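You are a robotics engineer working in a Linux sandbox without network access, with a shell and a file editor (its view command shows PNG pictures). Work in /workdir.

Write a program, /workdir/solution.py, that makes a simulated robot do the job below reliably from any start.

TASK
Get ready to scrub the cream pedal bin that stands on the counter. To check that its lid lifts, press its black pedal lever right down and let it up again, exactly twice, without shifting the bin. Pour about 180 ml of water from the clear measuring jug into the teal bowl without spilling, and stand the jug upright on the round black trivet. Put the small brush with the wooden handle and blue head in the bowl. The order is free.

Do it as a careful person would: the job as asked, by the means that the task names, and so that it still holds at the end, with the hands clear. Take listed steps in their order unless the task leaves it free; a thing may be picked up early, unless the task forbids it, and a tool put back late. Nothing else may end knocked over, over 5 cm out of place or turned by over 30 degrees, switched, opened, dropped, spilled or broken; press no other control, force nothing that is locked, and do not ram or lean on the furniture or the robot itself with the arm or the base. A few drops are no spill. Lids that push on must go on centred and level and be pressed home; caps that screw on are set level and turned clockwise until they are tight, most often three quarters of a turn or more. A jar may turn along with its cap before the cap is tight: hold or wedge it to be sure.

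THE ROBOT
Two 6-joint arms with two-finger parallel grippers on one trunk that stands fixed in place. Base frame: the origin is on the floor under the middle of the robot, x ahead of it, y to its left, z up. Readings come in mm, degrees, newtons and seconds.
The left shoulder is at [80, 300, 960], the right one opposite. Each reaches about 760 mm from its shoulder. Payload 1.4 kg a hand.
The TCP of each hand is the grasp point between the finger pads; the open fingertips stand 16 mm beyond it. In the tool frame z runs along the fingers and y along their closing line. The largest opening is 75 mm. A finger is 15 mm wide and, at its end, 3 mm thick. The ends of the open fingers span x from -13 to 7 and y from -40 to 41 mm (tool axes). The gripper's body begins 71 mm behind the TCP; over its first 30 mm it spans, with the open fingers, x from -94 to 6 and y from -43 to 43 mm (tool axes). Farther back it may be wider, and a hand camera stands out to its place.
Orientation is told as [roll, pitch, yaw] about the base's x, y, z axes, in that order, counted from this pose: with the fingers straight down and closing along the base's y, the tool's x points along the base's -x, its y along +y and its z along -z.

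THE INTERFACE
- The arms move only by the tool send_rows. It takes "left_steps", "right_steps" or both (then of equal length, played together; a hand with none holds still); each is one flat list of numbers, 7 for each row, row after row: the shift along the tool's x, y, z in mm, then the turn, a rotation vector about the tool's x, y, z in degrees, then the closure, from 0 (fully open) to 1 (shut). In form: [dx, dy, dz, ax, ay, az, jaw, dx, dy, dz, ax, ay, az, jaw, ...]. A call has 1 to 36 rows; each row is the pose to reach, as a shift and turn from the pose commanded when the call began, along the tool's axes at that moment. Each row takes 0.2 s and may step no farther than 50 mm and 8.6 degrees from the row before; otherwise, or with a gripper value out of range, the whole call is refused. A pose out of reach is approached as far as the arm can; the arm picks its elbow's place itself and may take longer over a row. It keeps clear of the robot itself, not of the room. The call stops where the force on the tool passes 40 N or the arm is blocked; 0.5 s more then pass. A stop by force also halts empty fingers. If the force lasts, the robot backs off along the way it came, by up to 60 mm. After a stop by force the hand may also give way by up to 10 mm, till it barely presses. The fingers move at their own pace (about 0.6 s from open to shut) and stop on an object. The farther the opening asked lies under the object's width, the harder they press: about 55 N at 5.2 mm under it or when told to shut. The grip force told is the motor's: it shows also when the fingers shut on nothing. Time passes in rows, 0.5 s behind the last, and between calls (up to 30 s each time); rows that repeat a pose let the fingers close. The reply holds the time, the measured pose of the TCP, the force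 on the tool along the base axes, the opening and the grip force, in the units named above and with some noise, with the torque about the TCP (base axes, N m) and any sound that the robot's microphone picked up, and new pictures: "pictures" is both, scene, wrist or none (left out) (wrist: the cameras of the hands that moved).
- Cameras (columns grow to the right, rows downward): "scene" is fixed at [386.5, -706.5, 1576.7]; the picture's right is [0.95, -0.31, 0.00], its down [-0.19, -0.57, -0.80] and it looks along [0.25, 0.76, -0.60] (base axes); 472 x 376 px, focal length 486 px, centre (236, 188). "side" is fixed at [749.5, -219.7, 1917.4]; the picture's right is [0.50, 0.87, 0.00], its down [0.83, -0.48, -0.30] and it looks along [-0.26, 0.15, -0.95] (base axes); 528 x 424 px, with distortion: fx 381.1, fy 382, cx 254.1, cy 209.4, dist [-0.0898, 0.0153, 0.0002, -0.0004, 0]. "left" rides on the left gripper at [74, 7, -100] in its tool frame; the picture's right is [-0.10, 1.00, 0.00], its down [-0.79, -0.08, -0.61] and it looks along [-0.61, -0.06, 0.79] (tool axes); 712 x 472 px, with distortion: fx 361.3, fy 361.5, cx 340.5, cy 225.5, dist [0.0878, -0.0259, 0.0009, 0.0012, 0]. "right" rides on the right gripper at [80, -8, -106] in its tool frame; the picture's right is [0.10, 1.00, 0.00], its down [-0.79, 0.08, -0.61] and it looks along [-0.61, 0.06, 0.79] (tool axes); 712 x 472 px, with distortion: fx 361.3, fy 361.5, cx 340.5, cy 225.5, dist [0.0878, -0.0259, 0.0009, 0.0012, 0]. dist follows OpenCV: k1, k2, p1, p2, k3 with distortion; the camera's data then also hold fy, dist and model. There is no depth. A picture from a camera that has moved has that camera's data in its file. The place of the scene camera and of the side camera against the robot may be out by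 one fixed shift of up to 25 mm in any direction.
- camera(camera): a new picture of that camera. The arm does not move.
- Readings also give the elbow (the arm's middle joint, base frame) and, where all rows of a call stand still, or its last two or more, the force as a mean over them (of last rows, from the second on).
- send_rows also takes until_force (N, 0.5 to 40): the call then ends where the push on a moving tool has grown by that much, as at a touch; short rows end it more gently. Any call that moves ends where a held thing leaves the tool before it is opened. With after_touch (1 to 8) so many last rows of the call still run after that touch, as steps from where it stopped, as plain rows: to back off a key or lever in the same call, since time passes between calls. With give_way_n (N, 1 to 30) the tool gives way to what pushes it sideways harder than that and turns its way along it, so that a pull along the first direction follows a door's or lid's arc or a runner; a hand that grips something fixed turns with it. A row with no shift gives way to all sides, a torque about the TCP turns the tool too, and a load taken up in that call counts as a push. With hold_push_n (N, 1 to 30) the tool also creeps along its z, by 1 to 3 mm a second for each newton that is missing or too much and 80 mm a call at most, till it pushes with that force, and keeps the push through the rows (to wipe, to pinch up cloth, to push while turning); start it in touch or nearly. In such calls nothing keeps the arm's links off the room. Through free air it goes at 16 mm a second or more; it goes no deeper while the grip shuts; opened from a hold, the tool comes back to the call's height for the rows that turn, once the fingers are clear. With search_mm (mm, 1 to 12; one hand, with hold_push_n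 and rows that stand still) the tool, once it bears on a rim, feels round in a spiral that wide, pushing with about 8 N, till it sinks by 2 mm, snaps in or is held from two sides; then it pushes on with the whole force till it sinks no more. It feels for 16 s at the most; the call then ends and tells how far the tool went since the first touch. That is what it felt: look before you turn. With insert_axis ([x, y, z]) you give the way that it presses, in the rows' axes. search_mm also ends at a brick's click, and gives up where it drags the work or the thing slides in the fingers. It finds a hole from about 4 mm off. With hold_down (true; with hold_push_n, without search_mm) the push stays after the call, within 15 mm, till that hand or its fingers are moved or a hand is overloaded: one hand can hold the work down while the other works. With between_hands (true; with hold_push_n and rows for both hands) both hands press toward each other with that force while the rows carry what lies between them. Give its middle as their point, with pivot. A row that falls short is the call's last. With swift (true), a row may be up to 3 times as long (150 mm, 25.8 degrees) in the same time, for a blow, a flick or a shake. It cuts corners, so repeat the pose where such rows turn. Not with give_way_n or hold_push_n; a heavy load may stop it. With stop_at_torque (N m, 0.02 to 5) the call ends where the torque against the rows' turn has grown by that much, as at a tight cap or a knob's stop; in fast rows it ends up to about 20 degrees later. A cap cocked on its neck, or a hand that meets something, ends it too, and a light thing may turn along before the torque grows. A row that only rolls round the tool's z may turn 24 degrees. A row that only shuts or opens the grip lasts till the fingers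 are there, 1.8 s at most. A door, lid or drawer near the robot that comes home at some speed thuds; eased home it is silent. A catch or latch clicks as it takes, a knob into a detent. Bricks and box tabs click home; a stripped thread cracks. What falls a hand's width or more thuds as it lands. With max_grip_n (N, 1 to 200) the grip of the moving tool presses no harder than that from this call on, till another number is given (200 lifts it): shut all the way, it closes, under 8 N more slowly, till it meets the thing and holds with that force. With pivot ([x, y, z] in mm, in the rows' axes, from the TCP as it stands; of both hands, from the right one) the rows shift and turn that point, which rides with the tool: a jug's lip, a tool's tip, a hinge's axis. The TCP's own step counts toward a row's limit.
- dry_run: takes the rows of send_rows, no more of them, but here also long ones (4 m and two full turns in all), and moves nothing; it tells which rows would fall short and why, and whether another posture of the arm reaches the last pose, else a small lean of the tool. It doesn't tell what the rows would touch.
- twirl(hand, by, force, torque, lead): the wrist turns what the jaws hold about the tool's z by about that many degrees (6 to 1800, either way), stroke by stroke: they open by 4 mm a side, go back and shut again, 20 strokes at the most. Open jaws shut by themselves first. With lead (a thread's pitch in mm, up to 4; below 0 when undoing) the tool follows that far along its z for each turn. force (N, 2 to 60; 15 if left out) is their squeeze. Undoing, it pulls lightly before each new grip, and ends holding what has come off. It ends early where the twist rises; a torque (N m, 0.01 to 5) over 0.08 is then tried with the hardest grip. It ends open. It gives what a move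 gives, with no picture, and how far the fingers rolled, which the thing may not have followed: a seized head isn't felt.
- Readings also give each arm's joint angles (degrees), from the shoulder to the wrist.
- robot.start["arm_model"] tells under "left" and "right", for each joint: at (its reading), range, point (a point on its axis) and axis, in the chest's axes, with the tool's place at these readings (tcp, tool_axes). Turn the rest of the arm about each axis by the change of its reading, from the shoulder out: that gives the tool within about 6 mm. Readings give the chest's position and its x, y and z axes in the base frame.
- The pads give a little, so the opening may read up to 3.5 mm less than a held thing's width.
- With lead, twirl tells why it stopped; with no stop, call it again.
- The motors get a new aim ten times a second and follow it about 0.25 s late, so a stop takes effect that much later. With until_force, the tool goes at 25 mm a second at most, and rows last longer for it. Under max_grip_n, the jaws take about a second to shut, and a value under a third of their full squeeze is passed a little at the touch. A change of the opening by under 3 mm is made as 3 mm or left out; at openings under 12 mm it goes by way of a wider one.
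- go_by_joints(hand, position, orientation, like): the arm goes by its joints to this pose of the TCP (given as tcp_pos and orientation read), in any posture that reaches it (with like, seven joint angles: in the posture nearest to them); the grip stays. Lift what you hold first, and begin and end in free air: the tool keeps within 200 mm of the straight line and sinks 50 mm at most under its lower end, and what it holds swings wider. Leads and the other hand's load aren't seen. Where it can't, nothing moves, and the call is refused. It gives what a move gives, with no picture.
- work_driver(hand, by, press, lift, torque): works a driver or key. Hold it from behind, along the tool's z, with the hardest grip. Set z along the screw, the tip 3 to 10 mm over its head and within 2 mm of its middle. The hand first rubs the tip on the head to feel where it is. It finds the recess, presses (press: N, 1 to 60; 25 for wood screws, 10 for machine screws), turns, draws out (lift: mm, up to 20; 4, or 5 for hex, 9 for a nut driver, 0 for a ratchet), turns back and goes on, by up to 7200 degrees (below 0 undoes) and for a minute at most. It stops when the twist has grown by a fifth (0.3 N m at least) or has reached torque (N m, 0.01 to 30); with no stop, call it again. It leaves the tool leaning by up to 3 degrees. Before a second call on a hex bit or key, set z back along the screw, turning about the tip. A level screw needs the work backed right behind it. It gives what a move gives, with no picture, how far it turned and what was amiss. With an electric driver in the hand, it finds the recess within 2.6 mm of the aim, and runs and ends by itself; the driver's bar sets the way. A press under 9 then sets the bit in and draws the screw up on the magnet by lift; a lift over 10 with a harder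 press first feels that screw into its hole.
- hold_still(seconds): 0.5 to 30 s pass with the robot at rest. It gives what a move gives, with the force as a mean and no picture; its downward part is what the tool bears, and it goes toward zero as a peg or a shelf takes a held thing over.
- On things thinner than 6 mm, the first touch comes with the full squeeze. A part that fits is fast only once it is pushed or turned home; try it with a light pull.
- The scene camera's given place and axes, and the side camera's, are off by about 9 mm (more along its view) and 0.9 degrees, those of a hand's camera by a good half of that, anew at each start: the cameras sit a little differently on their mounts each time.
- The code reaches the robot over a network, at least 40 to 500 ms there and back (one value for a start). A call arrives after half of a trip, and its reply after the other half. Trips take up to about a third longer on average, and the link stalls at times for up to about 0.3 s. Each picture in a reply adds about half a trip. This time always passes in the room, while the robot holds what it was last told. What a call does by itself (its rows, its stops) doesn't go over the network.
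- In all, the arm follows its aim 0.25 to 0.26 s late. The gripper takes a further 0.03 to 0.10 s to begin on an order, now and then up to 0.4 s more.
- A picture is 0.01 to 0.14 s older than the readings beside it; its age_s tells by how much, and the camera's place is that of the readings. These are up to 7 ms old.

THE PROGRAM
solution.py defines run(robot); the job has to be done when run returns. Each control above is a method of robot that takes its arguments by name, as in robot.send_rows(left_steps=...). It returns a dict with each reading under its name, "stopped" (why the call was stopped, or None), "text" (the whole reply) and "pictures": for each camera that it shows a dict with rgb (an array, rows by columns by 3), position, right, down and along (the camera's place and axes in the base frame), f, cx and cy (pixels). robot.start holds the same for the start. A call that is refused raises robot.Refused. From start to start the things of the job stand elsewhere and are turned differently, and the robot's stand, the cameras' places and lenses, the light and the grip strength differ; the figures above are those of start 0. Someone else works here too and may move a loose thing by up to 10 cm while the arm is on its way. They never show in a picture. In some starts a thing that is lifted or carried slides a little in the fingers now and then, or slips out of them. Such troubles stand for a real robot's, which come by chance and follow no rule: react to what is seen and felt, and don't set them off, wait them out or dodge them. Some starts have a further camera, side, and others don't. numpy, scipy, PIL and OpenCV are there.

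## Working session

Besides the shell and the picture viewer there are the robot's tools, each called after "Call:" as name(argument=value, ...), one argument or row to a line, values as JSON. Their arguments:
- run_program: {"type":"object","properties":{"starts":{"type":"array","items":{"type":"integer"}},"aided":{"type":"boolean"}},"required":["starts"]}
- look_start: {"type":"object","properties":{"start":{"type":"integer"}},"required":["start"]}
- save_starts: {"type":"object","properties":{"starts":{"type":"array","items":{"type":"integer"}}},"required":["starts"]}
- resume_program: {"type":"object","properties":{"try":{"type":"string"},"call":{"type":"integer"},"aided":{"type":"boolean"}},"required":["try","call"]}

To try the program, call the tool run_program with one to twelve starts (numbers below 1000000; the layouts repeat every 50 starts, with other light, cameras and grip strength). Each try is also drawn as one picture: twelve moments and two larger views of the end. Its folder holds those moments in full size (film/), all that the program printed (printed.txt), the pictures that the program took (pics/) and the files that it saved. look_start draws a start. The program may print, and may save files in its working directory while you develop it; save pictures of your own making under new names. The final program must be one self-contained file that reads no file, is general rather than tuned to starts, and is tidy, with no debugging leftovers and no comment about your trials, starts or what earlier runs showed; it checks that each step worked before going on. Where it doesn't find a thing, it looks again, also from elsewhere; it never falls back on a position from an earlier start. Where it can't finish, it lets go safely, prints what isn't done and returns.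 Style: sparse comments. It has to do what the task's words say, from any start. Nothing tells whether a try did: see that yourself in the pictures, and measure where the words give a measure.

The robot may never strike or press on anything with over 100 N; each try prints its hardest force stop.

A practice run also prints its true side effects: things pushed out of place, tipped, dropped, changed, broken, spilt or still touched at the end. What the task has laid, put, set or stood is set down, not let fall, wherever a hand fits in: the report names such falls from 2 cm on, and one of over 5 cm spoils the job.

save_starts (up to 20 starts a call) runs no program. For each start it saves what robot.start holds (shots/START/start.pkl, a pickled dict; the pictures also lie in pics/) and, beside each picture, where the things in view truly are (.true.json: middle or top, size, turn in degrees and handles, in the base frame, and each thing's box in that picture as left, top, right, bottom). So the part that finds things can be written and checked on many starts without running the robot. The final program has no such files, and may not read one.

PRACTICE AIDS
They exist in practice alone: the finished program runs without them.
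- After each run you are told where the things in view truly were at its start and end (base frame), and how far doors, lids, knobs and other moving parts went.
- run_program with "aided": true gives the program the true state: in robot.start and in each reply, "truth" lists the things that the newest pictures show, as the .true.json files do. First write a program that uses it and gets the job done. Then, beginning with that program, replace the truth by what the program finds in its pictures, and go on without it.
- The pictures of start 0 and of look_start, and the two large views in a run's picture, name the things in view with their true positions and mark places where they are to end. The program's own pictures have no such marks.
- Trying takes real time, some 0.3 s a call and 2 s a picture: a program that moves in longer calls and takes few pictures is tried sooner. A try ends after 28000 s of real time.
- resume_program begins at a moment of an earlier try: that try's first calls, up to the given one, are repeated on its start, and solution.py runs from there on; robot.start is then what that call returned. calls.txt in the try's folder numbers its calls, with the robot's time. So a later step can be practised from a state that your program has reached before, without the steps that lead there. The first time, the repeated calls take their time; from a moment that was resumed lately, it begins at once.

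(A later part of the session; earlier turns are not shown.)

```bash
cd /workdir; cat dev/parts/0_head.py dev/parts/1*.py dev/parts/2*.py
```

```text
"""Try the bin's pedal twice, pour 180 ml into the bowl, stand the jug on the trivet
and lay the brush in the bowl.

Lengths are in mm and angles in degrees; poses are 4x4 matrices in the base frame.
"""
from contextlib import suppress
from functools import cached_property

import cv2
import numpy as np
from numpy.linalg import inv, norm
from scipy.spatial.distance import cdist
from scipy.spatial.transform import Rotation

COUNTER = 915.0
POUR_ML = 180.0
X, Y, Z = np.eye(3)


class Trouble(Exception):
    """A step has not worked."""


# ---------------------------------------------------------------- geometry

def sin(degrees):
    return np.sin(np.radians(degrees))


def cos(degrees):
    return np.cos(np.radians(degrees))


def heading(v):
    return np.degrees(np.arctan2(v[..., 1], v[..., 0]))


def wrap(degrees):
    return (degrees + 180) % 360 - 180


def unit(v):
    return v / (norm(v, axis=-1, keepdims=True) + 1e-9)


def vec(*parts):
    return np.stack(np.broadcast_arrays(*parts), -1).astype(float)


def grid(*axes):
    return vec(*np.meshgrid(*axes, indexing="ij")).reshape(-1, len(axes))


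def pose(shift=(0, 0, 0), turn=(0, 0, 0)):
    """Poses from shifts and rotation vectors."""
    shift, turn = np.broadcast_arrays(np.asarray(shift, float), np.radians(turn))
    T = np.zeros(shift.shape[:-1] + (4, 4))
    T[..., :3, :3] = Rotation.from_rotvec(turn.reshape(-1, 3).copy()).as_matrix().reshape(shift.shape + (3,))
    T[..., :3, 3] = shift
    T[..., 3, 3] = 1
    return T


def turn_of(T):
    return Rotation.from_matrix(T[..., :3, :3]).as_rotvec(degrees=True)


def tilt_of(T):
    return np.degrees(np.arccos(np.clip(T[..., 2, 2], -1, 1)))


def turned(axis, degrees):
    return pose(turn=np.multiply.outer(degrees, axis))


def standing(x, y, yaw=0.0, z=COUNTER):
    return pose(vec(x, y, z), vec(0, 0, yaw))


def carry(T, points):
    """Points given in the frames T, in the frame that T is given in."""
    points = np.asarray(points, float)
    if points.ndim == 1:
        return T[..., :3, :3] @ points + T[..., :3, 3]
    return points @ np.swapaxes(T[..., :3, :3], -1, -2) + T[..., None, :3, 3]


def tool(place, yaw, lean, roll=0.0):
    """A hand whose fingers lean from straight down toward the heading yaw."""
    return pose(place, vec(0, 0, yaw)) @ turned(Y, 180.0 - lean) @ turned(Z, roll)


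def between(A, B, mm, degrees):
    """Even steps from A, which is left out, to B."""
    shift, turn = B[:3, 3] - A[:3, 3], turn_of(inv(A) @ B)
    count = int(max(1, np.ceil(norm(shift) / mm), np.ceil(norm(turn) / degrees)))
    share = np.arange(1, count + 1)[:, None] / count
    return pose(share * shift) @ A @ pose(turn=share * turn)


def through(poses, mm, degrees):
    return np.concatenate([between(A, B, mm, degrees) for A, B in zip(poses, poses[1:])])


def robust_fit(residuals, x, sigma, scales):
    """Least squares that shuts out ever smaller outliers, with a prior around zero."""
    for scale in scales:
        r = residuals(x)
        J = np.array([residuals(x + 1e-3 * step) - r for step in np.eye(len(x))]).T / 1e-3
        JW = J.T / (1 + (r / scale) ** 2) ** 2 / scale
        x = x - np.linalg.solve(JW @ J + np.diag(sigma ** -2.0), JW @ r + x / sigma ** 2)
    return x


def climb(score, x, spread, rounds=14, count=120):
    """The best parameters near x and their score; score takes many sets at once."""
    random = np.random.default_rng(0)
    best = mean = np.array(x, float)
    cover = np.diag(np.square(spread, dtype=float))
    for _ in range(rounds):
        trials = np.vstack([best, mean, random.multivariate_normal(mean, cover, count)])
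        scores = score(trials)
        elite = trials[np.argsort(-scores)[:count // 8]]
        cover = 0.3 * cover + 0.7 * (elite - mean).T @ (elite - mean) / len(elite)
        best, mean = elite[0], elite.mean(0)
    return best, scores.max()


def peaks(score, trials, count, apart):
    """The best of the trials, no two of them nearer than apart in all parameters."""
    scores = np.concatenate([score(part) for part in np.array_split(trials, len(trials) // 500 + 1)])
    found = []
    while len(found) < count and np.isfinite(scores).any():
        found.append(trials[scores.argmax()])
        scores[(abs(trials - found[-1]) < apart).all(1)] = -np.inf
    return found


# -------------------------------------------------------------- kinematics

BASES = {"left": vec(60, 300, 960), "right": vec(60, -300, 960)}
SHOULDER, UPPER_ARM, FOREARM, WRIST = 20.0, 264.0, 252.2, 74.0
TCP = vec(43.8, 0, 166.4)
CHAIN = ((0 * Z, Z), (SHOULDER * X, Y), (UPPER_ARM * Z, Y), (FOREARM * Z, Y), (WRIST * Z, -X), (0 * Z, Z))
LOWEST = vec(-100, -70, 18, -74, -88, -118)
HIGHEST = vec(100, 118, 158, 101, 88, 118)
STIFFNESS = vec(80, 80, 80, 10, 10, 10) * 1000 * np.pi / 180  # N mm per degree
FRICTION = vec(0.15, 0.45, 0.35, 0.25, 0.1, 0.2)  # degrees by which a joint trails its command


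def links(base, q):
    """The frames of the six joints and of the tool."""
    T, frames = pose(base), []
    for (shift, axis), angle in zip(CHAIN, np.moveaxis(q, -1, 0)):
        T = T @ pose(shift, np.multiply.outer(angle, axis))
        frames.append(T)
    return frames + [T @ pose(TCP)]


def forward(base, q):
    return links(base, q)[-1]


def inverse(base, T):
    """Joint angles for tool poses; beyond reach the elbow's angle is zero."""
    x, z = T[..., :3, 0], T[..., :3, 2]
    wrist = carry(T, -TCP) - base
    swing = heading(wrist)
    out, across = vec(cos(swing), sin(swing), 0), vec(-sin(swing), cos(swing), 0)
    pitch = heading(vec(z[..., 2], (z * out).sum(-1))) % 360
    side = np.degrees(np.arcsin(np.clip((z * across).sum(-1), -1, 1)))
    hinge = cos(pitch)[..., None] * out - sin(pitch)[..., None] * Z
    roll = heading(vec((hinge * x).sum(-1), (np.cross(hinge, x) * z).sum(-1)))
    span = vec(wrist[..., 2] - WRIST * cos(pitch), (wrist * out).sum(-1) - WRIST * sin(pitch) - SHOULDER)
    bend = ((span ** 2).sum(-1) - UPPER_ARM ** 2 - FOREARM ** 2) / (2 * UPPER_ARM * FOREARM)
    elbow = np.degrees(np.arccos(np.clip(bend, -1, 1)))
    shoulder = heading(span) - heading(vec(UPPER_ARM + FOREARM * cos(elbow), FOREARM * sin(elbow)))
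    return vec(swing, shoulder, elbow, pitch - shoulder - elbow, side, roll)


def joint_room(q):
    return np.minimum(q - LOWEST, HIGHEST - q).min(-1)


def give(base, q, load):
    """How far the soft joints yield; load tells a force and where it acts from the tool's pose."""
    *joints, T = links(base, q)
    force, at = load(T)
    levers = [np.cross(J[..., :3, :3] @ axis, at - J[..., :3, 3]) for J, (_, axis) in zip(joints, CHAIN)]
    return vec(*((lever * force).sum(-1) for lever in levers)) / STIFFNESS


def droop(q):
    """What the hand's own weight adds to the joints' angles, unseen by the motors."""
    return vec(0, 1.7, -1.4, 0.9, 0.3, 0) * give(0 * Z, q, lambda T: (-Z, carry(T, (-44, 0, -110))))


def read_pose(reply, hand):
    turn = Rotation.from_euler("xyz", reply[hand + "_orientation"], degrees=True).as_rotvec(degrees=True)
    return pose(reply[hand + "_tcp_pos"], turn) @ turned(Y, 180.0)

# ---------------------------------------------------------------- pictures

# The open right hand as its own camera sees it, in the tool frame; the left is its mirror image.
HAND_OUTLINE = (
    [(-24.3, -58.3, -68.1), (3.8, -61.8, -68.1), (5.9, -60.4, -62.5), (5.7, -60.4, -51), (7, -58.6, -47.4),
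     (6.6, -44.2, -12), (6.3, -39.6, 15.7), (4.7, -37.4, 16.6), (-5.5, -37.4, 16.7), (-19.1, -37.5, 1.9),
     (-41.1, -37.8, -33.4)],
    [(7.4, -24.5, -63.2), (7.6, -5.7, -63.3), (5.8, -3.2, -63.2), (3.2, -2, -63.2), (1.3, -2.3, -69.4)],
    [(0.6, -1.5, -69.7), (0.5, 18.8, -69.7)],
    [(-51.1, 37.6, -45.7), (-19.1, 37.5, 1.3), (-5.5, 37.4, 16.7), (4.7, 37.5, 16.6), (6.2, 39.5, 15.7),
     (6.7, 44.1, -12), (7.8, 60.2, -54), (8.1, 60, -62), (-36, 59.9, -62.1)])
FINGER = np.array([(6, 0, 17), (-6, 0, 17), (7, 2, 16), (8, 23, -50), (8, 24, -70), (8, 0, -70), (-19, 0, 2),
                   (-67, 0, -70), (-67, 23, -70)], float)
PALM = grid((-90, 8), (-62, 62), (-125, -63))


def sample(image, pixels):
    flat = np.clip(pixels, -9, 9999).reshape(-1, pixels.shape[-2], 2).astype(np.float32)
    return cv2.remap(image, flat, None, cv2.INTER_LINEAR).reshape(pixels.shape[:-1] + image.shape[2:])


def line(corners, step=4.0):
    """Points along a line through the corners, each with a second point that gives its direction."""
    corners = np.asarray(corners, float)
    run = np.r_[0, np.cumsum(norm(np.diff(corners, axis=0), axis=1))]
    count = max(1, round(run[-1] / step))
    at = (np.arange(count) + 0.5) * run[-1] / count + vec(0, 0.1)[:, None]
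    return vec(*(np.interp(at, run, part) for part in corners.T))


def lines(*parts):
    return np.concatenate(parts, -2)


def placed(T, outline):
    return np.stack([carry(T, points) for points in outline])


class View:
    """A picture with its camera's pose T."""

    def __init__(self, picture):
        self.rgb = np.ascontiguousarray(picture["rgb"], np.uint8)
        self.focal = vec(picture["f"], picture.get("fy", picture["f"]))
        self.centre = vec(picture["cx"], picture["cy"])
        self.dist = np.array(picture.get("dist", np.zeros(5)), float)
        axes = Rotation.from_matrix(vec(picture["right"], picture["down"], picture["along"]))
        self.T = pose(picture["position"], axes.as_rotvec(degrees=True))
        self.free = np.ones(self.rgb.shape[:2], np.float32)
        self.blurred = {}

    @property
    def eye(self):
        return self.T[:3, 3]

    def project(self, points, T=None):
        p = carry(inv(self.T if T is None else T), points)
        depth = np.maximum(p[..., 2], 1.0)
        x, y = p[..., 0] / depth, p[..., 1] / depth
        k1, k2, p1, p2, k3 = self.dist
        r = np.minimum(x * x + y * y, 2.0)
        gain = 1 + r * (k1 + r * (k2 + r * k3)) + np.clip(2 * (p1 * y + p2 * x), -0.1, 0.1)
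        return vec(x * gain + p2 * r, y * gain + p1 * r) * self.focal + self.centre

    def rays(self, pixels):
        flat = ((pixels - self.centre) / self.focal).reshape(-1, 1, 2)
        flat = cv2.undistortPointsIter(flat, np.eye(3), self.dist, None, None, (3, 20, 1e-7))[:, 0]
        return vec(flat[:, 0], flat[:, 1], 1)

    def hide(self, points, T=None):
        """Leave out what lies behind the hull of these points."""
        hull = cv2.convexHull(np.clip(self.project(points, T), -4000, 4000).round().astype(np.int32))
        cv2.fillConvexPoly(self.free, hull, 0)
        cv2.polylines(self.free, [hull], True, 0, 7)

    def shows(self, points):
        return sample(self.free, self.project(points))

    @cached_property
    def features(self):
        grey = cv2.cvtColor(self.rgb, cv2.COLOR_RGB2GRAY)
        grey = (255 * (grey / max(grey.max(), 1)) ** 0.7).astype(np.uint8)
        sift = cv2.SIFT_create(2000, contrastThreshold=0.012)
        keys, marks = sift.detectAndCompute(grey, self.free.astype(np.uint8))
        if len(keys) < 2:
            return np.ones((2, 3)), np.zeros((2, 128), np.float32)
        return self.rays(np.array([key.pt for key in keys])), np.sqrt(marks / marks.sum(1, keepdims=True))

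    @cached_property
    def edges(self):
        """Edge directions as doubled angles, so that speckle cancels; faint edges count like strong ones."""
        image = cv2.GaussianBlur(np.sqrt(self.rgb + np.float32(10)), (0, 0), 0.7)
        across, down = cv2.Scharr(image, -1, 1, 0), cv2.Scharr(image, -1, 0, 1)
        power = (across ** 2 + down ** 2).sum(2)
        scale = power + cv2.GaussianBlur(power, (0, 0), 3) + 3 * np.percentile(power, 20) + 0.1
        field = np.dstack([(down ** 2 - across ** 2).sum(2), -2 * (across * down).sum(2)])
        return (field * (self.free / scale)[..., None]).astype(np.float32)

    @cached_property
    def tints(self):
        light = np.log(cv2.GaussianBlur(self.rgb, (0, 0), 1.2) + np.float32(6))
        tints = light[..., ::2] - light[..., 1:2]
        return np.dstack([tints - np.median(tints, (0, 1)), light[..., 1] - np.percentile(light[..., 1], 90)])

    def resembles(self, points, tint):
        """From 0 to 1; a tint is the logarithm of red over green, blue over green and brightness."""
        off = (sample(self.tints, self.project(points)) - tint) / vec(0.22, 0.2, 0.8)
        return np.exp(-0.5 * (off ** 2).sum(-1)) * self.shows(points)

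    def follows(self, outline, blur):
        """How well the picture's edges run along each point of an outline, from -1 to 1."""
        if blur not in self.blurred:
            self.blurred[blur] = cv2.GaussianBlur(self.edges, (0, 0), blur)
        here, ahead = self.project(outline)
        way, edge = unit(ahead - here), sample(self.blurred[blur], here)
        return edge[..., 0] * (way[..., 0] ** 2 - way[..., 1] ** 2) + edge[..., 1] * 2 * way[..., 0] * way[..., 1]


def matches(a, b, most=120):
    """The rays of two views toward the same spots."""
    (rays_a, marks_a), (rays_b, marks_b) = a.features, b.features
    likeness = marks_a @ marks_b.T
    index, partner = np.arange(len(likeness)), likeness.argmax(1)
    first, mutual = likeness[index, partner], likeness.max(0)[partner]
    likeness[index, partner] = 0
    good = (first == mutual) & (1 - first < 0.65 * (1 - likeness.max(1)))
    pairs = np.stack([rays_a[good], rays_b[partner[good]]], 1)
    if len(pairs) < 20:
        return pairs[:0]
    _, fits = cv2.findEssentialMat(pairs[:, 0, :2].copy(), pairs[:, 1, :2].copy(), np.eye(3), cv2.RANSAC, 0.999, 0.003)
    if fits is None or fits.sum() < 15:
        return pairs[:0]
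    return np.random.default_rng(0).permutation(pairs[fits[:, 0] > 0])[:most]


class Ties:
    """Spots seen in pairs of views."""

    def __init__(self, views, pairs):
        found = [matches(views[a], views[b]) for a, b in pairs]
        self.rays = np.concatenate(found)
        self.views = np.repeat(pairs, [len(rays) for rays in found], axis=0)
        self.on_counter = np.zeros(len(self.rays), bool)

    def sights(self, cameras):
        T = cameras[self.views.T]
        return (*unit(np.einsum("knij,nkj->kni", T[..., :3, :3], self.rays)), *T[..., :3, 3])

    def errors(self, cameras):
        """In about pixels: how far the rays pass each other, and how far they meet off the counter."""
        a, b, eye_a, eye_b = self.sights(cameras)
        normal_a, normal_b = np.cross(eye_b - eye_a, a), np.cross(eye_b - eye_a, b)
        passing = (normal_a * b).sum(1) / np.sqrt((normal_a ** 2 + normal_b ** 2).sum(1) + 1)
        spot = eye_a + a * ((COUNTER - eye_a[:, 2]) / np.minimum(a[:, 2], -0.01))[:, None]
        height = (np.cross(unit(spot - eye_b), b) * unit(normal_b)).sum(1)
        return 500 * np.r_[passing, 0.7 * height[self.on_counter]]

    def find_counter(self, cameras, doubt=24):
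        """Mark the spots that lie in one nearly level plane at about the counter's height."""
        a, b, eye_a, eye_b = self.sights(cameras)
        normal = np.cross(b, np.cross(a, b))
        depth = ((eye_b - eye_a) * normal).sum(1) / ((a * normal).sum(1) + 1e-9)
        x, y, z = (eye_a + a * depth[:, None]).T
        slack = 0.7 + abs(depth * a[:, 2]) / (500 * norm(normal, axis=1) + 1)

        def within(plane):
            height, along, across = plane.T[..., None]
            return (abs(z - height - along * (x - np.median(x)) - across * (y - np.median(y))) < slack) & (a[:, 2] < -0.12)

        planes = grid(*(np.arange(-n, n + 1) for n in (doubt, doubt // 2, doubt // 4))) / vec(1, 400, 400) + COUNTER * X
        self.on_counter = within(peaks(lambda plane: within(plane).mean(1), planes, 1, 1)[0])


def fit_mount(hand, views, mount):
    """The camera's true pose on the hand, from the outline of the open fingers."""
    side = 1 if hand == "right" else -1
    outline = (lines(*map(line, HAND_OUTLINE)) * vec(1, side, 1))[::side]
    mean = np.log(np.mean([view.rgb for view in views], (0, 3)) + 15).astype(np.float32)

    def contrast(x, image, reach):
        here, ahead = (views[0].project(points, mount @ pose(x[:, :3], x[:, 3:])) for points in outline)
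        out = reach * unit(ahead - here)[..., ::-1] * vec(1, -1)
        outer, inner = sample(image, here + out), sample(image, here - out)
        steps = np.where(np.minimum(outer, inner) < 2.7, 0.4, np.tanh(1.5 * (outer - inner)))
        return steps.mean(1) - 0.003 * (x[:, 3:] ** 2).sum(1)

    rough = cv2.GaussianBlur(mean, (0, 0), 4)
    trials = grid(np.arange(-15, 16, 3), np.arange(-15, 16, 3), np.arange(-32, 33, 4), 0, 0, 0)
    x = peaks(lambda x: contrast(x, rough, 7), trials, 1, 1)[0]
    for reach in (4, 1):
        image = cv2.GaussianBlur(mean, (0, 0), 0.7 * reach)
        x, score = climb(lambda x: contrast(x, image, reach), x, (0.4 * reach, 0.4 * reach, 0.6 * reach, 0.3, 0.3, 0.3), 20)
    return mount @ pose(x[:3], x[3:]) if score > 0.15 else mount

# ------------------------------------------------------------------ things

def ring(radius, height, count=48, start=0.0, span=360.0):
    """A level circle or arc as an outline; the arguments may be arrays."""
    radius, height, start = (np.asarray(v)[..., None] for v in np.broadcast_arrays(radius, height, start))
    angles = start + span * (np.arange(count) + 0.5) / count
    return np.stack([vec(radius * cos(a), radius * sin(a), height) for a in (angles, angles + 0.1)])


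def flanks(profile, eye):
    """The two sides of a round body, given by an outline of (radius, height), as seen from eye."""
    (r, z), (r2, z2) = np.moveaxis(profile, -1, 1)
    eye = eye[..., None, :]
    half = np.degrees(np.arccos(np.clip((r + (r2 - r) / (z2 - z) * (eye[..., 2] - z)) / norm(eye[..., :2], axis=-1), -1, 1)))
    return lines(*(np.stack([vec(r * cos(a), r * sin(a), z), vec(r2 * cos(a), r2 * sin(a), z2)])
                   for a in (heading(eye) + half, heading(eye) - half)))


def tube(core, radii, eye):
    """The two sides of a bar around the outline core, as seen from eye."""
    here, ahead = core
    out = radii * unit(radii * np.cross(ahead - here, here - eye[..., None, :]))
    return lines(np.stack([here + out, ahead + out]), np.stack([here - out, ahead - out]))


def balls(points, radius):
    return np.concatenate([points, np.full(points.shape[:-1] + (1,), radius)], -1)


def carry_balls(T, local):
    centres = carry(T, local[:, :3])
    return vec(*np.moveaxis(centres, -1, 0), local[:, 3])


class Thing:
    """Something with the pose T, its origin on the counter when it stands there.

    It is found by the edges and tints of its round body, then turned to fit its details.
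    Its solids are upright cylinders (x, y, radius, height) that cover it. A good view
    shows its marks from about the distance and elevation that vantage gives.
    """
    turns = np.arange(0, 360, 4)
    doubt = vec(2, 2, 0.2, 0, 0, 1.5)
    enough = 0.17

    def __init__(self):
        self.T, self.views = None, []

    @property
    def place(self):
        return self.T[:3, 3]

    def details(self, eye):
        return []

    def tints(self, eye, detailed):
        return []

    def evidence(self, views, T, blur, detailed=True):
        """The mean support in the views for each part, where the thing has the poses T."""
        support = seen = 0
        for view in views:
            eye = carry(inv(T), view.eye)
            outlines = [placed(T, part) for part in self.body(eye) + (self.details(eye) if detailed else [])]
            patches = [(carry(T, points), tint) for points, tint in self.tints(eye, detailed)]
            support = support + vec(*(view.follows(part, blur).mean(-1) for part in outlines),
                                    *(0.4 * view.resembles(*patch).mean(-1) for patch in patches))
            seen = seen + vec(*(view.shows(part[0]).mean(-1) for part in outlines + patches))
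        return support / (seen + 0.1 * len(views))

    def refine(self, views, T, doubt=None, about=None):
        """The best pose near T and its score; doubt tells the likely shifts and turns in the frame about."""
        about, x = T if about is None else about, np.zeros(6)

        def moved(x):
            return about @ pose(x[..., :3], x[..., 3:]) @ inv(about) @ T

        for blur in (2.0, 0.7):
            spread = blur * (self.doubt if doubt is None else doubt) + 1e-6
            x, score = climb(lambda y: self.evidence(views, moved(y), blur).mean(-1)
                             - 0.0005 * (((y - x) / spread) ** 2).sum(1), x, spread, 9, 72)
        return moved(x), score

    def search(self, views, places, z=COUNTER):
        """The best pose over the places (x, y) and its score."""
        def body_fit(x):
            return self.evidence(views, standing(*x.T, 0, z), 3.0, False).mean(-1)

        fits = [] if self.T is None else [self.refine(views, self.T)]
        for place in peaks(body_fit, places, 3, 25):
            turned_round = standing(*climb(body_fit, place, (4, 4), 3, 40)[0], self.turns, z)
            fits.append(self.refine(views, turned_round[self.evidence(views, turned_round, 2.0).mean(-1).argmax()]))
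        return max(fits, key=lambda fit: fit[1])


class Vessel(Thing):
    """Its inside is given as radii at heights."""

    def water(self, views, T, arc):
        """The ml that it holds by its waterline, or None; arc is how much of the line's far side shows."""
        heights = np.arange(self.HEIGHTS[0], self.HEIGHTS[-1] - 12, 0.1)
        radii = np.interp(heights, self.HEIGHTS, self.RADII)
        volumes = np.cumsum(np.pi * radii ** 2 * 0.1) / 1000
        support = seen = 0
        for view in views:
            waterline = placed(T, ring(radii, heights, 60, heading(-carry(inv(T), view.eye)) - arc / 2, arc))
            support, seen = support + view.follows(waterline, 0.7).mean(1), seen + view.shows(waterline[0]).mean(1)
        support = support / (seen + 0.15 * len(views)) * (volumes > 30)
        note("water", self.name, volumes[support.argmax()], heights[support.argmax()], support.max())
        return volumes[support.argmax()] if support.max() > 0.2 else None


class Bowl(Vessel):
    name = "bowl"
    turns = np.zeros(1)
    doubt = vec(2, 2, 0.5, 0, 0, 0)
    solids = [(0, 0, 79, 67)]
    marks = np.r_[ring(77, 66, 8)[0], ring(45, 50, 6)[0]]
    vantage = (250, 36)
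    OUTSIDE = line([(62.8, 28), (67.9, 36), (71.7, 44), (74.4, 52), (76.6, 59)])
    HEIGHTS = (7, 8, 10, 14, 20, 28, 34, 44, 58, 66)
    RADII = (0, 22, 31, 40, 49, 57.5, 62, 67.7, 72.7, 75.3)

    def body(self, eye):
        return [tube(ring(77.4, 65.5), 1.1, eye), flanks(self.OUTSIDE, eye)]

    def tints(self, eye, detailed):
        return [(ring(74, 52, 7, heading(eye) - 60, 120)[0], (-0.53, 0.18, -0.4)),
                (ring(72, 56, 7, heading(eye) + 120, 120)[0], (-0.15, -0.13, 0))]

    def gaps(self, cover):
        """How far balls lie from the overhanging wall."""
        x, y, z = np.moveaxis(cover[..., :3] - self.place, -1, 0)
        return np.hypot(x, y) - np.interp(z, (0, 12, 28, 44, 67), (35, 48, 63, 72, 79)) - cover[..., 3]


class Jug(Vessel):
    """Its x axis runs from the handle to the spout."""
    name = "jug"
    enough = 0.15
    widths = (5, 14)
    LIP = vec(72, 0, 145)
    solids = [(0, 0, 60, 145), (55, 0, 18, 145), (-72, 0, 13, 139), (-91, 0, 13, 139)]
    marks = np.r_[grid((-50, 0, 50), 0, (5, 40, 140)), grid(-96, 0, (35, 65, 95, 130))]
    skin = balls(np.vstack([marks, LIP] + [ring(48 + z / 12, z, 16, -11.25)[0] for z in np.linspace(0, 145, 7)]), 1)
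    vantage = (280, 20)
    OUTSIDE = line([(48.5, 6), (59.4, 138)], 8)
    HANDLE = line([(-61, 0, 133), *((-76 - 20 * sin(a), 0, 113 + 20 * cos(a)) for a in range(0, 91, 15)), (-96, 0, 34)], 6)
    HEIGHTS, RADII = (2, 145), (46.7, 58.5)
    INSIDE = np.array([p for p in grid(*[np.arange(-55, 60, 10)] * 2, np.arange(7, 145, 10)) if norm(p[:2]) < 46.5 + p[2] / 12])

    def __init__(self):
        super().__init__()
        self.ml = None

    def body(self, eye):
        return [flanks(self.OUTSIDE, eye), ring(59.6, 144.8, 24, heading(eye)), ring(47.7, 3, 12, heading(eye) - 75, 150)]

    def details(self, eye):
        return [tube(self.HANDLE, vec(5, 10, 5), eye)]

    def weight(self, T):
        """In newtons, with where it acts."""
        ml = np.minimum(self.ml, np.interp(tilt_of(T), TILTS, KEPT))[..., None]
        cells = carry(T, self.INSIDE)
        wet = 0.0098 * (cells[..., 2].argsort().argsort() < ml)[..., None]
        newtons = 1.5 + wet.sum(-2)
        return newtons, (1.5 * carry(T, (-6, 0, 65)) + (wet * cells).sum(-2)) / newtons


# The ml that stay in the jug at each tilt.
TILTS = (0, 40, 55, 63, 67, 70, 73, 76, 79, 82, 90)
KEPT = (1200, 720, 410, 250, 195, 155, 118, 85, 54, 30, 0)


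class Trivet(Thing):
    name = "trivet"
    turns = np.arange(0, 180, 4)
    doubt = vec(2, 2, 0, 0, 0, 1.5)
    TOP = COUNTER + 18
    solids = [(0, 0, 90, 18)]
    marks = np.r_[ring(84, 19, 10)[0], ring(35, 19, 4)[0]]
    vantage = (300, 36)
    BARS = lines(*(line([(-x, y, 14.5), (x, y, 14.5)], 25) for y in range(-60, 61, 20) for x in [(76 ** 2 - y ** 2) ** 0.5]))

    def body(self, eye):
        return [tube(ring(84, 14.5, 24), 4.2, eye)]

    def details(self, eye):
        return [tube(self.BARS, 3.6, eye)]

    def tints(self, eye, detailed):
        return [(ring(84, 17, 12)[0], (0.12, -0.06, -1))]


class Brush(Thing):
    """Its origin lies in the head, and its x axis points away from the handle."""
    name = "brush"
    doubt = vec(2, 2, 0.2, 0, 0, 1.2)
    widths = (11, 23)
    TIP = vec(27, 0, 0)
    solids = [(x, 0, 22 if x > -40 else 14, 12) for x in range(-168, 20, 20)]
    marks = grid(np.linspace(-175, 20, 14), 0, 12)
    skin = balls(np.r_[grid(np.arange(-175, -30, 12), 0, 6), grid((-25, 0, 22), (-13, 13), 6)], 6)
    vantage = (250, 40)
    CORE = line([(x, side * y, 5.5) for side in (1, -1) for x, y in
                 [(-40, 6), (-75, 3.4), (-105, 2.8), (-140, 3.1), (-168, 4), (-171.7, 3), (-174.7, 1)][::side]], 5)
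    HOLE_AND_NECK = lines(ring(3.9, 10.1, 10) - 168.8 * X, line(vec(-30.5, (-10, -4, 4, 10), (9.7, 10.5, 10.5, 9.7)), 2))

    def body(self, eye):
        return []

    def details(self, eye):
        return [np.split(tube(self.CORE, 4.9, eye), 2, -2)[1], self.HOLE_AND_NECK]

    def tints(self, eye, detailed):
        blue, wood = (-0.05, 0.32, -0.9), (0.3, -0.36, -0.3)
        if not detailed:
            return [(ring(11, 9, 6)[0], blue)]
        return [(grid((-25, -10, 5, 20), (-12, 12), 9), blue), (grid(np.arange(-170, -30, 19), (-4, 4), 8), wood)]

    def weight(self, T):
        return 0.25, carry(T, (-70, 0, 5))


class Bin(Thing):
    """Its x axis points away from the pedal."""
    name = "bin"
    turns = np.arange(-80, 81, 2)
    doubt = vec(2, 2, 0.2, 0, 0, 0.7)
    PEDAL = vec(-150, 0, 44)
    solids = [(0, 0, 130, 350)] + [(-150, y, 27, 44) for y in (-26, 0, 26)]
    marks = np.r_[grid((-170, -130), (-45, 0, 45), 44), ring(123, 30, 6, 110, 140)[0], grid(-40, (-118, 118), 90)]
    vantage = (330, 25)
    WALL = line([(122.3, 40), (122.3, 240)], 20)
    TREAD = line([(-160, 46.5, 42), (-139, 46.5, 42), (-131, 43, 42), (-127.5, 35, 42),
                  (-127.5, -35, 42), (-131, -43, 42), (-139, -46.5, 42), (-160, -46.5, 42)], 5)

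    def body(self, eye):
        return [flanks(self.WALL, eye), ring(122.3, 26, 16, heading(eye) - 65, 130)]

    def details(self, eye):
        return [self.TREAD]

    def tints(self, eye, detailed):
        return [(ring(122.3, 65, 8, heading(eye) - 60, 120)[0], (-0.05, -0.02, 0))]
```

```bash
cd /workdir; cat dev/parts/3*.py dev/parts/4*.py
```

```text
# -------------------------------------------------------------------- arms

OPEN = 75.0
JOINT_DOUBT = vec(0.6, 0.6, 0.6, 2.0, 2.0, 4.0)
BASE_DOUBT = vec(4, 4, 2)
PLAY = vec(0.2, 0.12, 0.12, 0.2, 0.2, 0.3)

# Balls (x, y, z, radius) that cover a shut finger and the rest of the hand, in the tool frame.
FINGER_BALLS = np.array([(0, 1, 11, 6), (-5, 0, -4, 11), (-14, 0, -24, 18), (-11, 7, -54, 20), (-40, 6, -50, 20),
                         (-72, 6, -58, 20)], float)
HAND_BALLS = np.array([(-22, 16, -88, 29), (-22, -16, -88, 29), (-66, 16, -88, 29), (-66, -16, -88, 29),
                       (-44, 0, -128, 38), (-44, 0, -166, 40), (-96, 0, -166, 38),
                       (86, 0, -116, 16), (55, 0, -125, 18), (20, 0, -130, 20)], float)
FINGERTIP = vec(5.5, 0, 16.3)


class Arm:
    """One arm, steered by its true joint angles: its sag and friction are allowed for."""

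    def __init__(self, robot, hand):
        self.robot, self.hand = robot, hand
        self.side = 1 if hand == "left" else -1
        self.base, self.offset = BASES[hand], np.zeros(6)
        self.trim, self.sense = np.zeros(6), np.zeros(6)
        self.opening, self.rest = OPEN, COUNTER
        self.held = self.hold = self.release = self.blank = None
        self.way_out = []
        self.read(robot.start)
        self.sent, self.aim = self.reading, self.q
        self.mount = self.given_mount = inv(self.reading) @ View(robot.start["pictures"][hand]).T

    def read(self, reply):
        self.reading = read_pose(reply, self.hand)
        self.width = reply[self.hand + "_width"]

    @property
    def joints(self):
        motors = inverse(BASES[self.hand], self.reading)
        return motors + droop(motors)

    @property
    def q(self):
        return self.joints + self.offset

    @property
    def T(self):
        return forward(self.base, self.q)

    @property
    def goal(self):
        return forward(self.base, self.aim)

    def solve(self, T):
        return inverse(self.base, T)

    def balls(self, q, opening=None):
        _, upper, fore, wrist, _, _, T = links(self.base, q)
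        finger = FINGER_BALLS + vec(0, (self.width if opening is None else opening) / 2, 0, 0)
        parts = [(T, finger), (T, finger * vec(1, -1, 1, 1)), (T, HAND_BALLS), (wrist, balls(grid(0, 0, (0, 40)), 42)),
                 (fore, balls(grid(-30, 0, (10, 70, 130, 190)), 50)), (upper, balls(grid(0, 0, (140, 200)), 40))]
        if self.held:
            parts.append((T @ self.hold, self.held.skin))
        return np.concatenate([carry_balls(*part) for part in parts], -2)

    def orders(self, q, push=0.0):
        """The joint angles to ask for in order to stand at q, with the held thing or pushing down."""
        def load(T):
            if not self.held:
                return np.multiply.outer(push, Z), carry(T, FINGERTIP)
            newtons, at = self.held.weight(T @ self.hold)
            aloft = np.clip(((T @ self.hold)[..., 2:3, 3] - self.rest) / 8, 0, 1)
            return -newtons * aloft * Z, at

        return q - self.offset - droop(q) - give(self.base, q, load)

    def play(self, way, push=0.0):
        """Go through these joint angles, a row each."""
        leads = []
        for q in way:
            self.sense = np.clip(self.sense + (q - self.aim) / 0.4, -1, 1)
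            self.trim = self.trim * np.exp(-abs(q - self.aim).max() / 25)
            self.aim = q
            leads.append(self.trim + FRICTION * self.sense)
        poses = list(forward(BASES[self.hand], self.orders(way, push) + leads))
        poses = through([self.sent] + poses + poses[-1:], 48, 8.3)
        for part in np.array_split(poses, -(-len(poses) // 36)):
            steps = inv(self.sent) @ part
            rows = np.c_[steps[:, :3, 3], turn_of(steps), np.full(len(part), 1 - self.opening / OPEN)]
            reply = self.robot.send_rows(**{self.hand + "_steps": rows.ravel().tolist()})
            self.read(reply)
            self.sent = part[-1]
            if reply["stopped"]:
                self.resume()
                raise Trouble(reply["stopped"])
        if self.held and self.width < self.held.widths[0]:
            raise Trouble(f"the {self.held.name} slipped from the fingers")

    def resume(self):
        """A stop leaves the ordered pose unknown, so order one outright."""
        self.sent, self.aim, self.trim = self.reading, self.q, np.zeros(6)
        if self.held and self.width >= self.held.widths[0]:
            self.sent = forward(BASES[self.hand], self.orders(self.q))
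        angles = Rotation.from_matrix((self.sent @ turned(Y, 180.0))[:3, :3]).as_euler("xyz", degrees=True)
        try:
            self.read(self.robot.go_by_joints(hand=self.hand, position=self.sent[:3, 3].tolist(), orientation=angles.tolist()))
        except self.robot.Refused as e:
            note("REFUSED", e)
            self.sent = self.reading

    def stay(self, rows=1):
        self.play(np.tile(self.aim, (rows, 1)))

    def move(self, *poses, mm=25, degrees=5):
        """Go along straight lines."""
        way = self.solve(through([self.goal, *poses], mm, degrees))
        if joint_room(way[-1]) < -8:
            raise Trouble(f"the {self.hand} arm cannot reach far enough")
        self.play(way)

    def settle(self, mm=2.0, degrees=0.7):
        """Trim the orders until the arm stands where it is aimed."""
        for _ in range(7):
            miss = inv(self.goal) @ self.T
            if norm(miss[:3, 3]) < mm and norm(turn_of(miss)) < degrees:
                break
            lead = FRICTION * self.sense + 0.8 * (self.aim - self.q)
            self.sense = np.clip(lead / FRICTION, -1, 1)
            self.trim = np.clip(self.trim + lead - FRICTION * self.sense, -2.5, 2.5)
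            self.stay()

    def grip(self, opening):
        self.opening = opening
        self.stay(5)

    def back_out(self):
        way, self.way_out = self.way_out, []
        if way:
            self.move(*way, mm=9)

    def picture(self):
        view = View(self.robot.camera(camera=self.hand)["pictures"][self.hand])
        self.reading = view.T @ inv(self.given_mount)
        view.arm, view.joints, view.width = self, self.joints, self.width
        return view

    def adopt(self, view):
        """Give a picture of this arm its true mount, and leave the hand out of it."""
        view.T = forward(self.base, view.joints + self.offset) @ self.mount
        view.hide(PALM, self.mount)
        for side in (1, -1):
            view.hide((FINGER + view.width / 2 * Y) * vec(1, side, 1), self.mount)


def apartness(a, b):
    return norm(a.eye - b.eye) + 400 * norm(a.T[:3, 2] - b.T[:3, 2]) + 1e3 * (norm(a.eye - b.eye) < 12)


def calibrate(arms, views):
    """Find the errors of the arms' readings, and the views' true poses, from spots that the views share."""
    which = np.array([arms.index(view.arm) for view in views])
    joints, mounts = np.array([v.joints for v in views]), np.array([v.arm.mount for v in views])
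    bases = np.array([BASES[arm.hand] for arm in arms])
    apart = np.array([[apartness(a, b) for a in views] for b in views])
    ties = Ties(views, sorted({(min(a, b), max(a, b)) for a in range(len(views)) for b in np.argsort(apart[a])[:5]}))
    if len(ties.rays) < 100:
        raise Trouble("the hands' cameras show too little to steer by")

    def cameras(x):
        errors, play = x[:18].reshape(2, 9)[which], x[18:].reshape(-1, 6)
        return forward(bases[which] + errors[:, 6:], joints + errors[:, :6] + play) @ mounts

    sigma = np.r_[np.tile(np.r_[JOINT_DOUBT, BASE_DOUBT], 2), np.tile(PLAY, len(views))]
    x = robust_fit(lambda x: ties.errors(cameras(x)), 0 * sigma, sigma, (60, 20, 6, 2, 1))
    for scales in ((20, 5, 2, 1), (2, 1, 1)):
        ties.find_counter(cameras(x))
        x = robust_fit(lambda x: ties.errors(cameras(x)), x, sigma, scales)
    for arm, base, errors in zip(arms, bases, x[:18].reshape(2, 9)):
        arm.aim = arm.aim + errors[:6] - arm.offset
        arm.offset, arm.base = errors[:6], base + errors[6:]
    for view, T in zip(views, cameras(x)):
        view.T = T
    note("calibrate", x[:9], x[9:18], len(ties.rays), ties.on_counter.sum())


def relocate(view, known):
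    """Correct the pose of a new view, and its arm's offsets, by the known views; tell whether that worked."""
    arm = view.arm
    near = sorted(known, key=lambda other: apartness(view, other))[:5]
    ties = Ties([view] + near, [(0, k + 1) for k in range(len(near))])
    if len(ties.rays) < 50:
        note("relocate: few", len(ties.rays))
        return False

    def cameras(x):
        return np.array([forward(arm.base, view.joints + arm.offset + x) @ arm.mount] + [other.T for other in near])

    x = robust_fit(lambda x: ties.errors(cameras(x)), np.zeros(6), 1.5 * PLAY, (10, 4, 2, 1, 1))
    ties.find_counter(cameras(x), 3)
    x = robust_fit(lambda x: ties.errors(cameras(x)), x, 1.5 * PLAY, (2, 1, 1))
    note("relocate", arm.hand, x, len(ties.rays), ties.on_counter.sum(), np.median(abs(ties.errors(cameras(x)))), (cameras(x)[0] - view.T)[:3, 3])
    if np.median(abs(ties.errors(cameras(x)))) > 0.8 or abs(x / PLAY).max() > 8:
        return False
    view.T = cameras(x)[0]
    arm.offset = arm.offset + 0.7 * x
    return True


# --------------------------------------------------- looking and moving about

# Place, yaw, lean and roll of the left hand, short of the counter; the right hand mirrors them.
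SURVEY = (((290, 300, 1100), 0, 25, 0), ((280, 330, 1050), -20, 36, 15), ((280, 190, 1140), -8, 33, -15),
          ((290, 90, 1080), 18, 36, 0), ((280, 0, 1080), -15, 31, -20))
PARKED = vec(35, -20, 80, 85, 0, 0)
WORKTOP = grid(np.arange(300, 860, 9), np.arange(-520, 560, 9))


def outside(centres, solids):
    """How far points lie from the nearest of the upright cylinders (x, y, radius, top)."""
    if not len(solids):
        return np.full(centres.shape[:-1], 1e3)
    x, y, z = np.moveaxis(centres[..., None].astype(np.float32), -2, 0)
    at_x, at_y, radius, top = np.array(solids, np.float32).T
    beside, above = np.hypot(x - at_x, y - at_y) - radius, z - top
    return np.where((beside > 0) & (above > 0), np.hypot(beside, above), np.maximum(beside, above)).min(-1)


def gaps(mine, theirs):
    """How far each of the balls mine lies from the nearest of theirs."""
    between_centres = cdist(mine.reshape(-1, 4)[:, :3], theirs[:, :3]) - theirs[:, 3]
    return between_centres.min(1).reshape(mine.shape[:-1]) - mine[..., 3]


class Scene:
    """The arms, and what is known of the things around them."""

    def __init__(self, robot):
        self.robot = robot
        self.arms = [Arm(robot, hand) for hand in BASES]
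        self.things = self.bin, self.bowl, self.trivet, self.brush, self.jug = Bin(), Bowl(), Trivet(), Brush(), Jug()
        self.known = []
        self.random = np.random.default_rng(0)

    def other(self, arm):
        return self.arms[arm is self.arms[0]]

    def solids(self, skip=()):
        skip = [*skip] + [arm.held for arm in self.arms]
        return [(*top[:2], radius, top[2]) for thing in self.things if thing.T is not None and thing not in skip
                for x, y, radius, height in thing.solids for top in [carry(thing.T, (x, y, height))]]

    def bulk(self, arm):
        """Balls that cover an arm as it stands, with what it holds."""
        cover = arm.balls(arm.q)
        if arm.held is self.jug:
            cover = np.r_[cover[cover[:, 3] > 1], carry_balls(arm.T @ arm.hold, balls(grid(0, 0, (30, 72, 115)), 66))]
        return cover

    def room(self, cover, skip=(), floor=COUNTER):
        """The least gap between each set of balls and the counter or the things on it."""
        return (np.minimum(outside(cover[..., :3], self.solids(skip)), cover[..., 2] - floor) - cover[..., 3]).min(-1)

    def clearance(self, arm, q, floor=COUNTER):
        cover = arm.balls(q)
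        return np.minimum(self.room(cover, floor=floor), gaps(cover, self.bulk(self.other(arm))).min(-1) - 10)

    def route(self, arm, goal):
        """A clear way to the joint angles goal, or None; a held thing goes along straight lines."""
        def way_by(stops, pace):
            if arm.held:
                return arm.solve(through(list(forward(arm.base, np.array(stops))), 12 * pace, 3 * pace))
            return np.concatenate([np.linspace(a, b, int(abs((b - a) * vec(1.4, 1.4, 1.2, 1, 1, 1)).max() / 6 / pace) + 2)[1:]
                                   for a, b in zip(stops, stops[1:])])

        ends = np.array([arm.aim, goal])
        end_places, end_room = forward(arm.base, ends)[:, :3, 3], self.clearance(arm, ends)

        def clear(way):
            from_ends = cdist(forward(arm.base, way)[:, :3, 3], end_places)
            wanted = np.minimum((end_room - 4 + 0.1 * from_ends).min(1), 18 if arm.held else 25)
            return joint_room(way).min() > min(0, joint_room(ends).min()) - 2 and (self.clearance(arm, way) > wanted).all()

        def joins(a, b):
            return clear(way_by([a, b], 3)) and clear(way_by([a, b], 0.7))

        # Branches grow from both ends, mostly upward and back, until two of them join.
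        trees = [[[end]] for end in ends]
        for trial in range(600):
            tree, others = trees[trial % 2], trees[1 - trial % 2]
            if trial:
                branch = tree[self.random.integers(len(tree))]
                onward = [branch[-1], *way_by([branch[-1], others[0][0]], 1)]
                near = forward(arm.base, onward[int(self.random.random() ** 2 * len(onward))])
                via = arm.solve(pose(self.random.normal((-15, 0, 25), 35) * self.random.uniform(0.3, 1.6)) @ near)
                via = via if arm.held else via.clip(LOWEST, HIGHEST)
                if joint_room(via) < 0 or not joins(branch[-1], via):
                    continue
                tree.append(branch + [via])
            for other in (others[0], min(others, key=lambda other: norm(other[-1] - tree[-1][-1]))):
                if joins(tree[-1][-1], other[-1]):
                    note("route", arm.hand, trial, end_room, len(tree[-1] + other))
                    return way_by((tree[-1] + other[::-1])[::-1 if trial % 2 else 1], 1)
        return None

    def travel(self, arm, goal):
        self.make_way(arm, goal)
        way = self.route(arm, goal)
        if way is None and self.park(self.other(arm)):
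            way = self.route(arm, goal)
        if way is None:
            raise Trouble(f"the {arm.hand} arm finds no clear way")
        arm.play(way)

    def park(self, arm):
        way = None if arm.held else self.route(arm, PARKED * vec(arm.side, 1, 1, 1, 1, 1))
        if way is not None:
            arm.play(way)
        return way is not None

    def make_way(self, arm, way):
        if gaps(arm.balls(way), self.bulk(self.other(arm))).min() < 35:
            self.park(self.other(arm))

    def look(self, arm, anchored=True):
        """A new view from where the arm stands, anchored to the earlier ones if wanted."""
        view = arm.picture()
        arm.adopt(view)
        other = self.other(arm)
        for *centre, radius in other.balls(other.q):
            if radius > 6 and carry(inv(view.T), centre)[2] > radius:
                view.hide(centre + radius * unit(grid(*[(-1, 0, 1)] * 3)))
        if anchored and relocate(view, self.known):
            self.known.append(view)
        return view

    def look_at(self, thing, T, earlier=(), keep_off=None):
        """Take a free hand to a good new view of a thing that is thought to have the pose T."""
        marks, (distance, elevation) = carry(T, thing.marks), thing.vantage
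        yaw, down, far, raised = grid(np.arange(-90, 91, 10), np.arange(14, 50, 7), (0.9, 1.1, 1.35, 1.7, 2.1), (-6, 6, 17)).T
        eyes = marks.mean(0) - distance * far[:, None] * vec(cos(down) * cos(yaw), cos(down) * sin(yaw), -sin(down))
        merit = -0.6 * abs(np.log(far)) - abs(down - elevation) / 70
        for view in earlier:
            merit -= 0.7 * np.exp(-(norm(eyes - view.eye, axis=1) / 110) ** 2)
        options = []
        for arm in (arm for arm in self.arms if not arm.held):
            poses = tool(0 * eyes, yaw, 52.4 - down + raised)
            poses[:, :3, 3] = eyes - (poses @ arm.mount)[:, :3, 3]
            q = arm.solve(poses)
            able = np.flatnonzero(joint_room(q) > 2)
            able = able[self.clearance(arm, q[able], COUNTER + 35) > 32]
            if keep_off is not None and len(able):
                able = able[gaps(arm.balls(q[able], OPEN), keep_off).min(1) > 36]
            if not len(able):
                continue
            sights = marks + np.linspace(0.03, 0.8, 10)[:, None, None, None] * (eyes[able, None] - marks)
            clear = np.minimum(outside(sights, self.solids([thing])), gaps(balls(sights, 0), self.bulk(self.other(arm)))) > 0
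            shown = clear.all(0) * sample(arm.blank.free, arm.blank.project(marks, poses[able] @ arm.mount))
            total = merit[able] + 1.5 * shown.mean(1) - abs(q[able] - arm.aim).max(1) / 500
            options.append((total.max(), arm, q[able[total.argmax()]], shown[total.argmax()].mean(), able[total.argmax()]))
        if not options:
            raise Trouble(f"no hand can look at the {thing.name}")
        _, arm, goal, shown, k = max(options, key=lambda option: option[0])
        note("look_at", thing.name, arm.hand, shown, yaw[k], down[k], far[k], raised[k])
        if abs(goal - arm.aim).max() > 2:
            arm.opening = OPEN
            self.travel(arm, goal)
        return self.look(arm)

    def survey(self):
        """Raise the hands, calibrate them on views of the counter and find the things roughly."""
        rounds = {arm: [tool(place * vec(1, arm.side, 1), yaw * arm.side, lean, roll * arm.side)
                        for place, yaw, lean, roll in SURVEY] for arm in self.arms}
        for arm, poses in rounds.items():
            arm.move(pose((-10, 0, max(0, COUNTER + 55 - arm.T[2, 3]))) @ arm.T, poses[0])
        self.known = []
        for arm, poses in rounds.items():
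            views = []
            for T in poses:
                arm.move(T)
                views.append(arm.picture())
            arm.move(poses[0])
            arm.mount, arm.blank = fit_mount(arm.hand, views, arm.given_mount), views[0]
            for view in views:
                arm.adopt(view)
            self.known += views
        calibrate(self.arms, self.known)
        for thing in self.things:
            T, score = thing.search(self.known, WORKTOP)
            note("survey", thing.name, T, score)
            thing.T = T if score > thing.enough else None
        for thing in self.things:
            if thing.T is None:
                with suppress(Trouble):
                    self.find(thing)

    def find(self, thing, count=2, z=COUNTER):
        """Look where a thing is now: first where it was, then ever more widely and from elsewhere."""
        views, around = [], standing(550, 0) if thing.T is None else thing.T
        for attempt in range(5):
            aside = pose(self.random.normal(0, 45 * max(0, attempt - 1), 3) * vec(0.5, 1, 0))
            for _ in range(count if attempt == 0 else 2):
                views.append(self.look_at(thing, aside @ around, views))
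            near = norm(WORKTOP - around[:2, 3], axis=1) < (150 if attempt < 2 and thing.T is not None else 2000)
            T, score = thing.search(views[-4:], WORKTOP[near], z)
            note("find", thing.name, T, score, thing.evidence(views[-4:], T, 0.7))
            if score > thing.enough:
                moved = norm((T - around)[:3, 3]) > 25
                thing.T, thing.views, around = T, views[-4:], T
                if not moved or attempt == 4:
                    return
        raise Trouble(f"the {thing.name} is not to be seen")

    def confirm(self, thing, view, within=18):
        """Check in a new view that a thing has stayed put; gives its pose by that view."""
        T, score = thing.refine([view], thing.T)
        shift = norm(carry(T, thing.marks) - carry(thing.T, thing.marks), axis=1).max()
        note("confirm", thing.name, T, score, shift, thing.evidence([view], T, 0.7))
        if score > 0.8 * thing.enough and shift < within:
            return T
        T, score = thing.search([view], WORKTOP[norm(WORKTOP - thing.place[:2], axis=1) < 130], thing.place[2])
        if score > thing.enough:
            thing.T = T
        raise Trouble(f"the {thing.name} is no longer where it was")
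```

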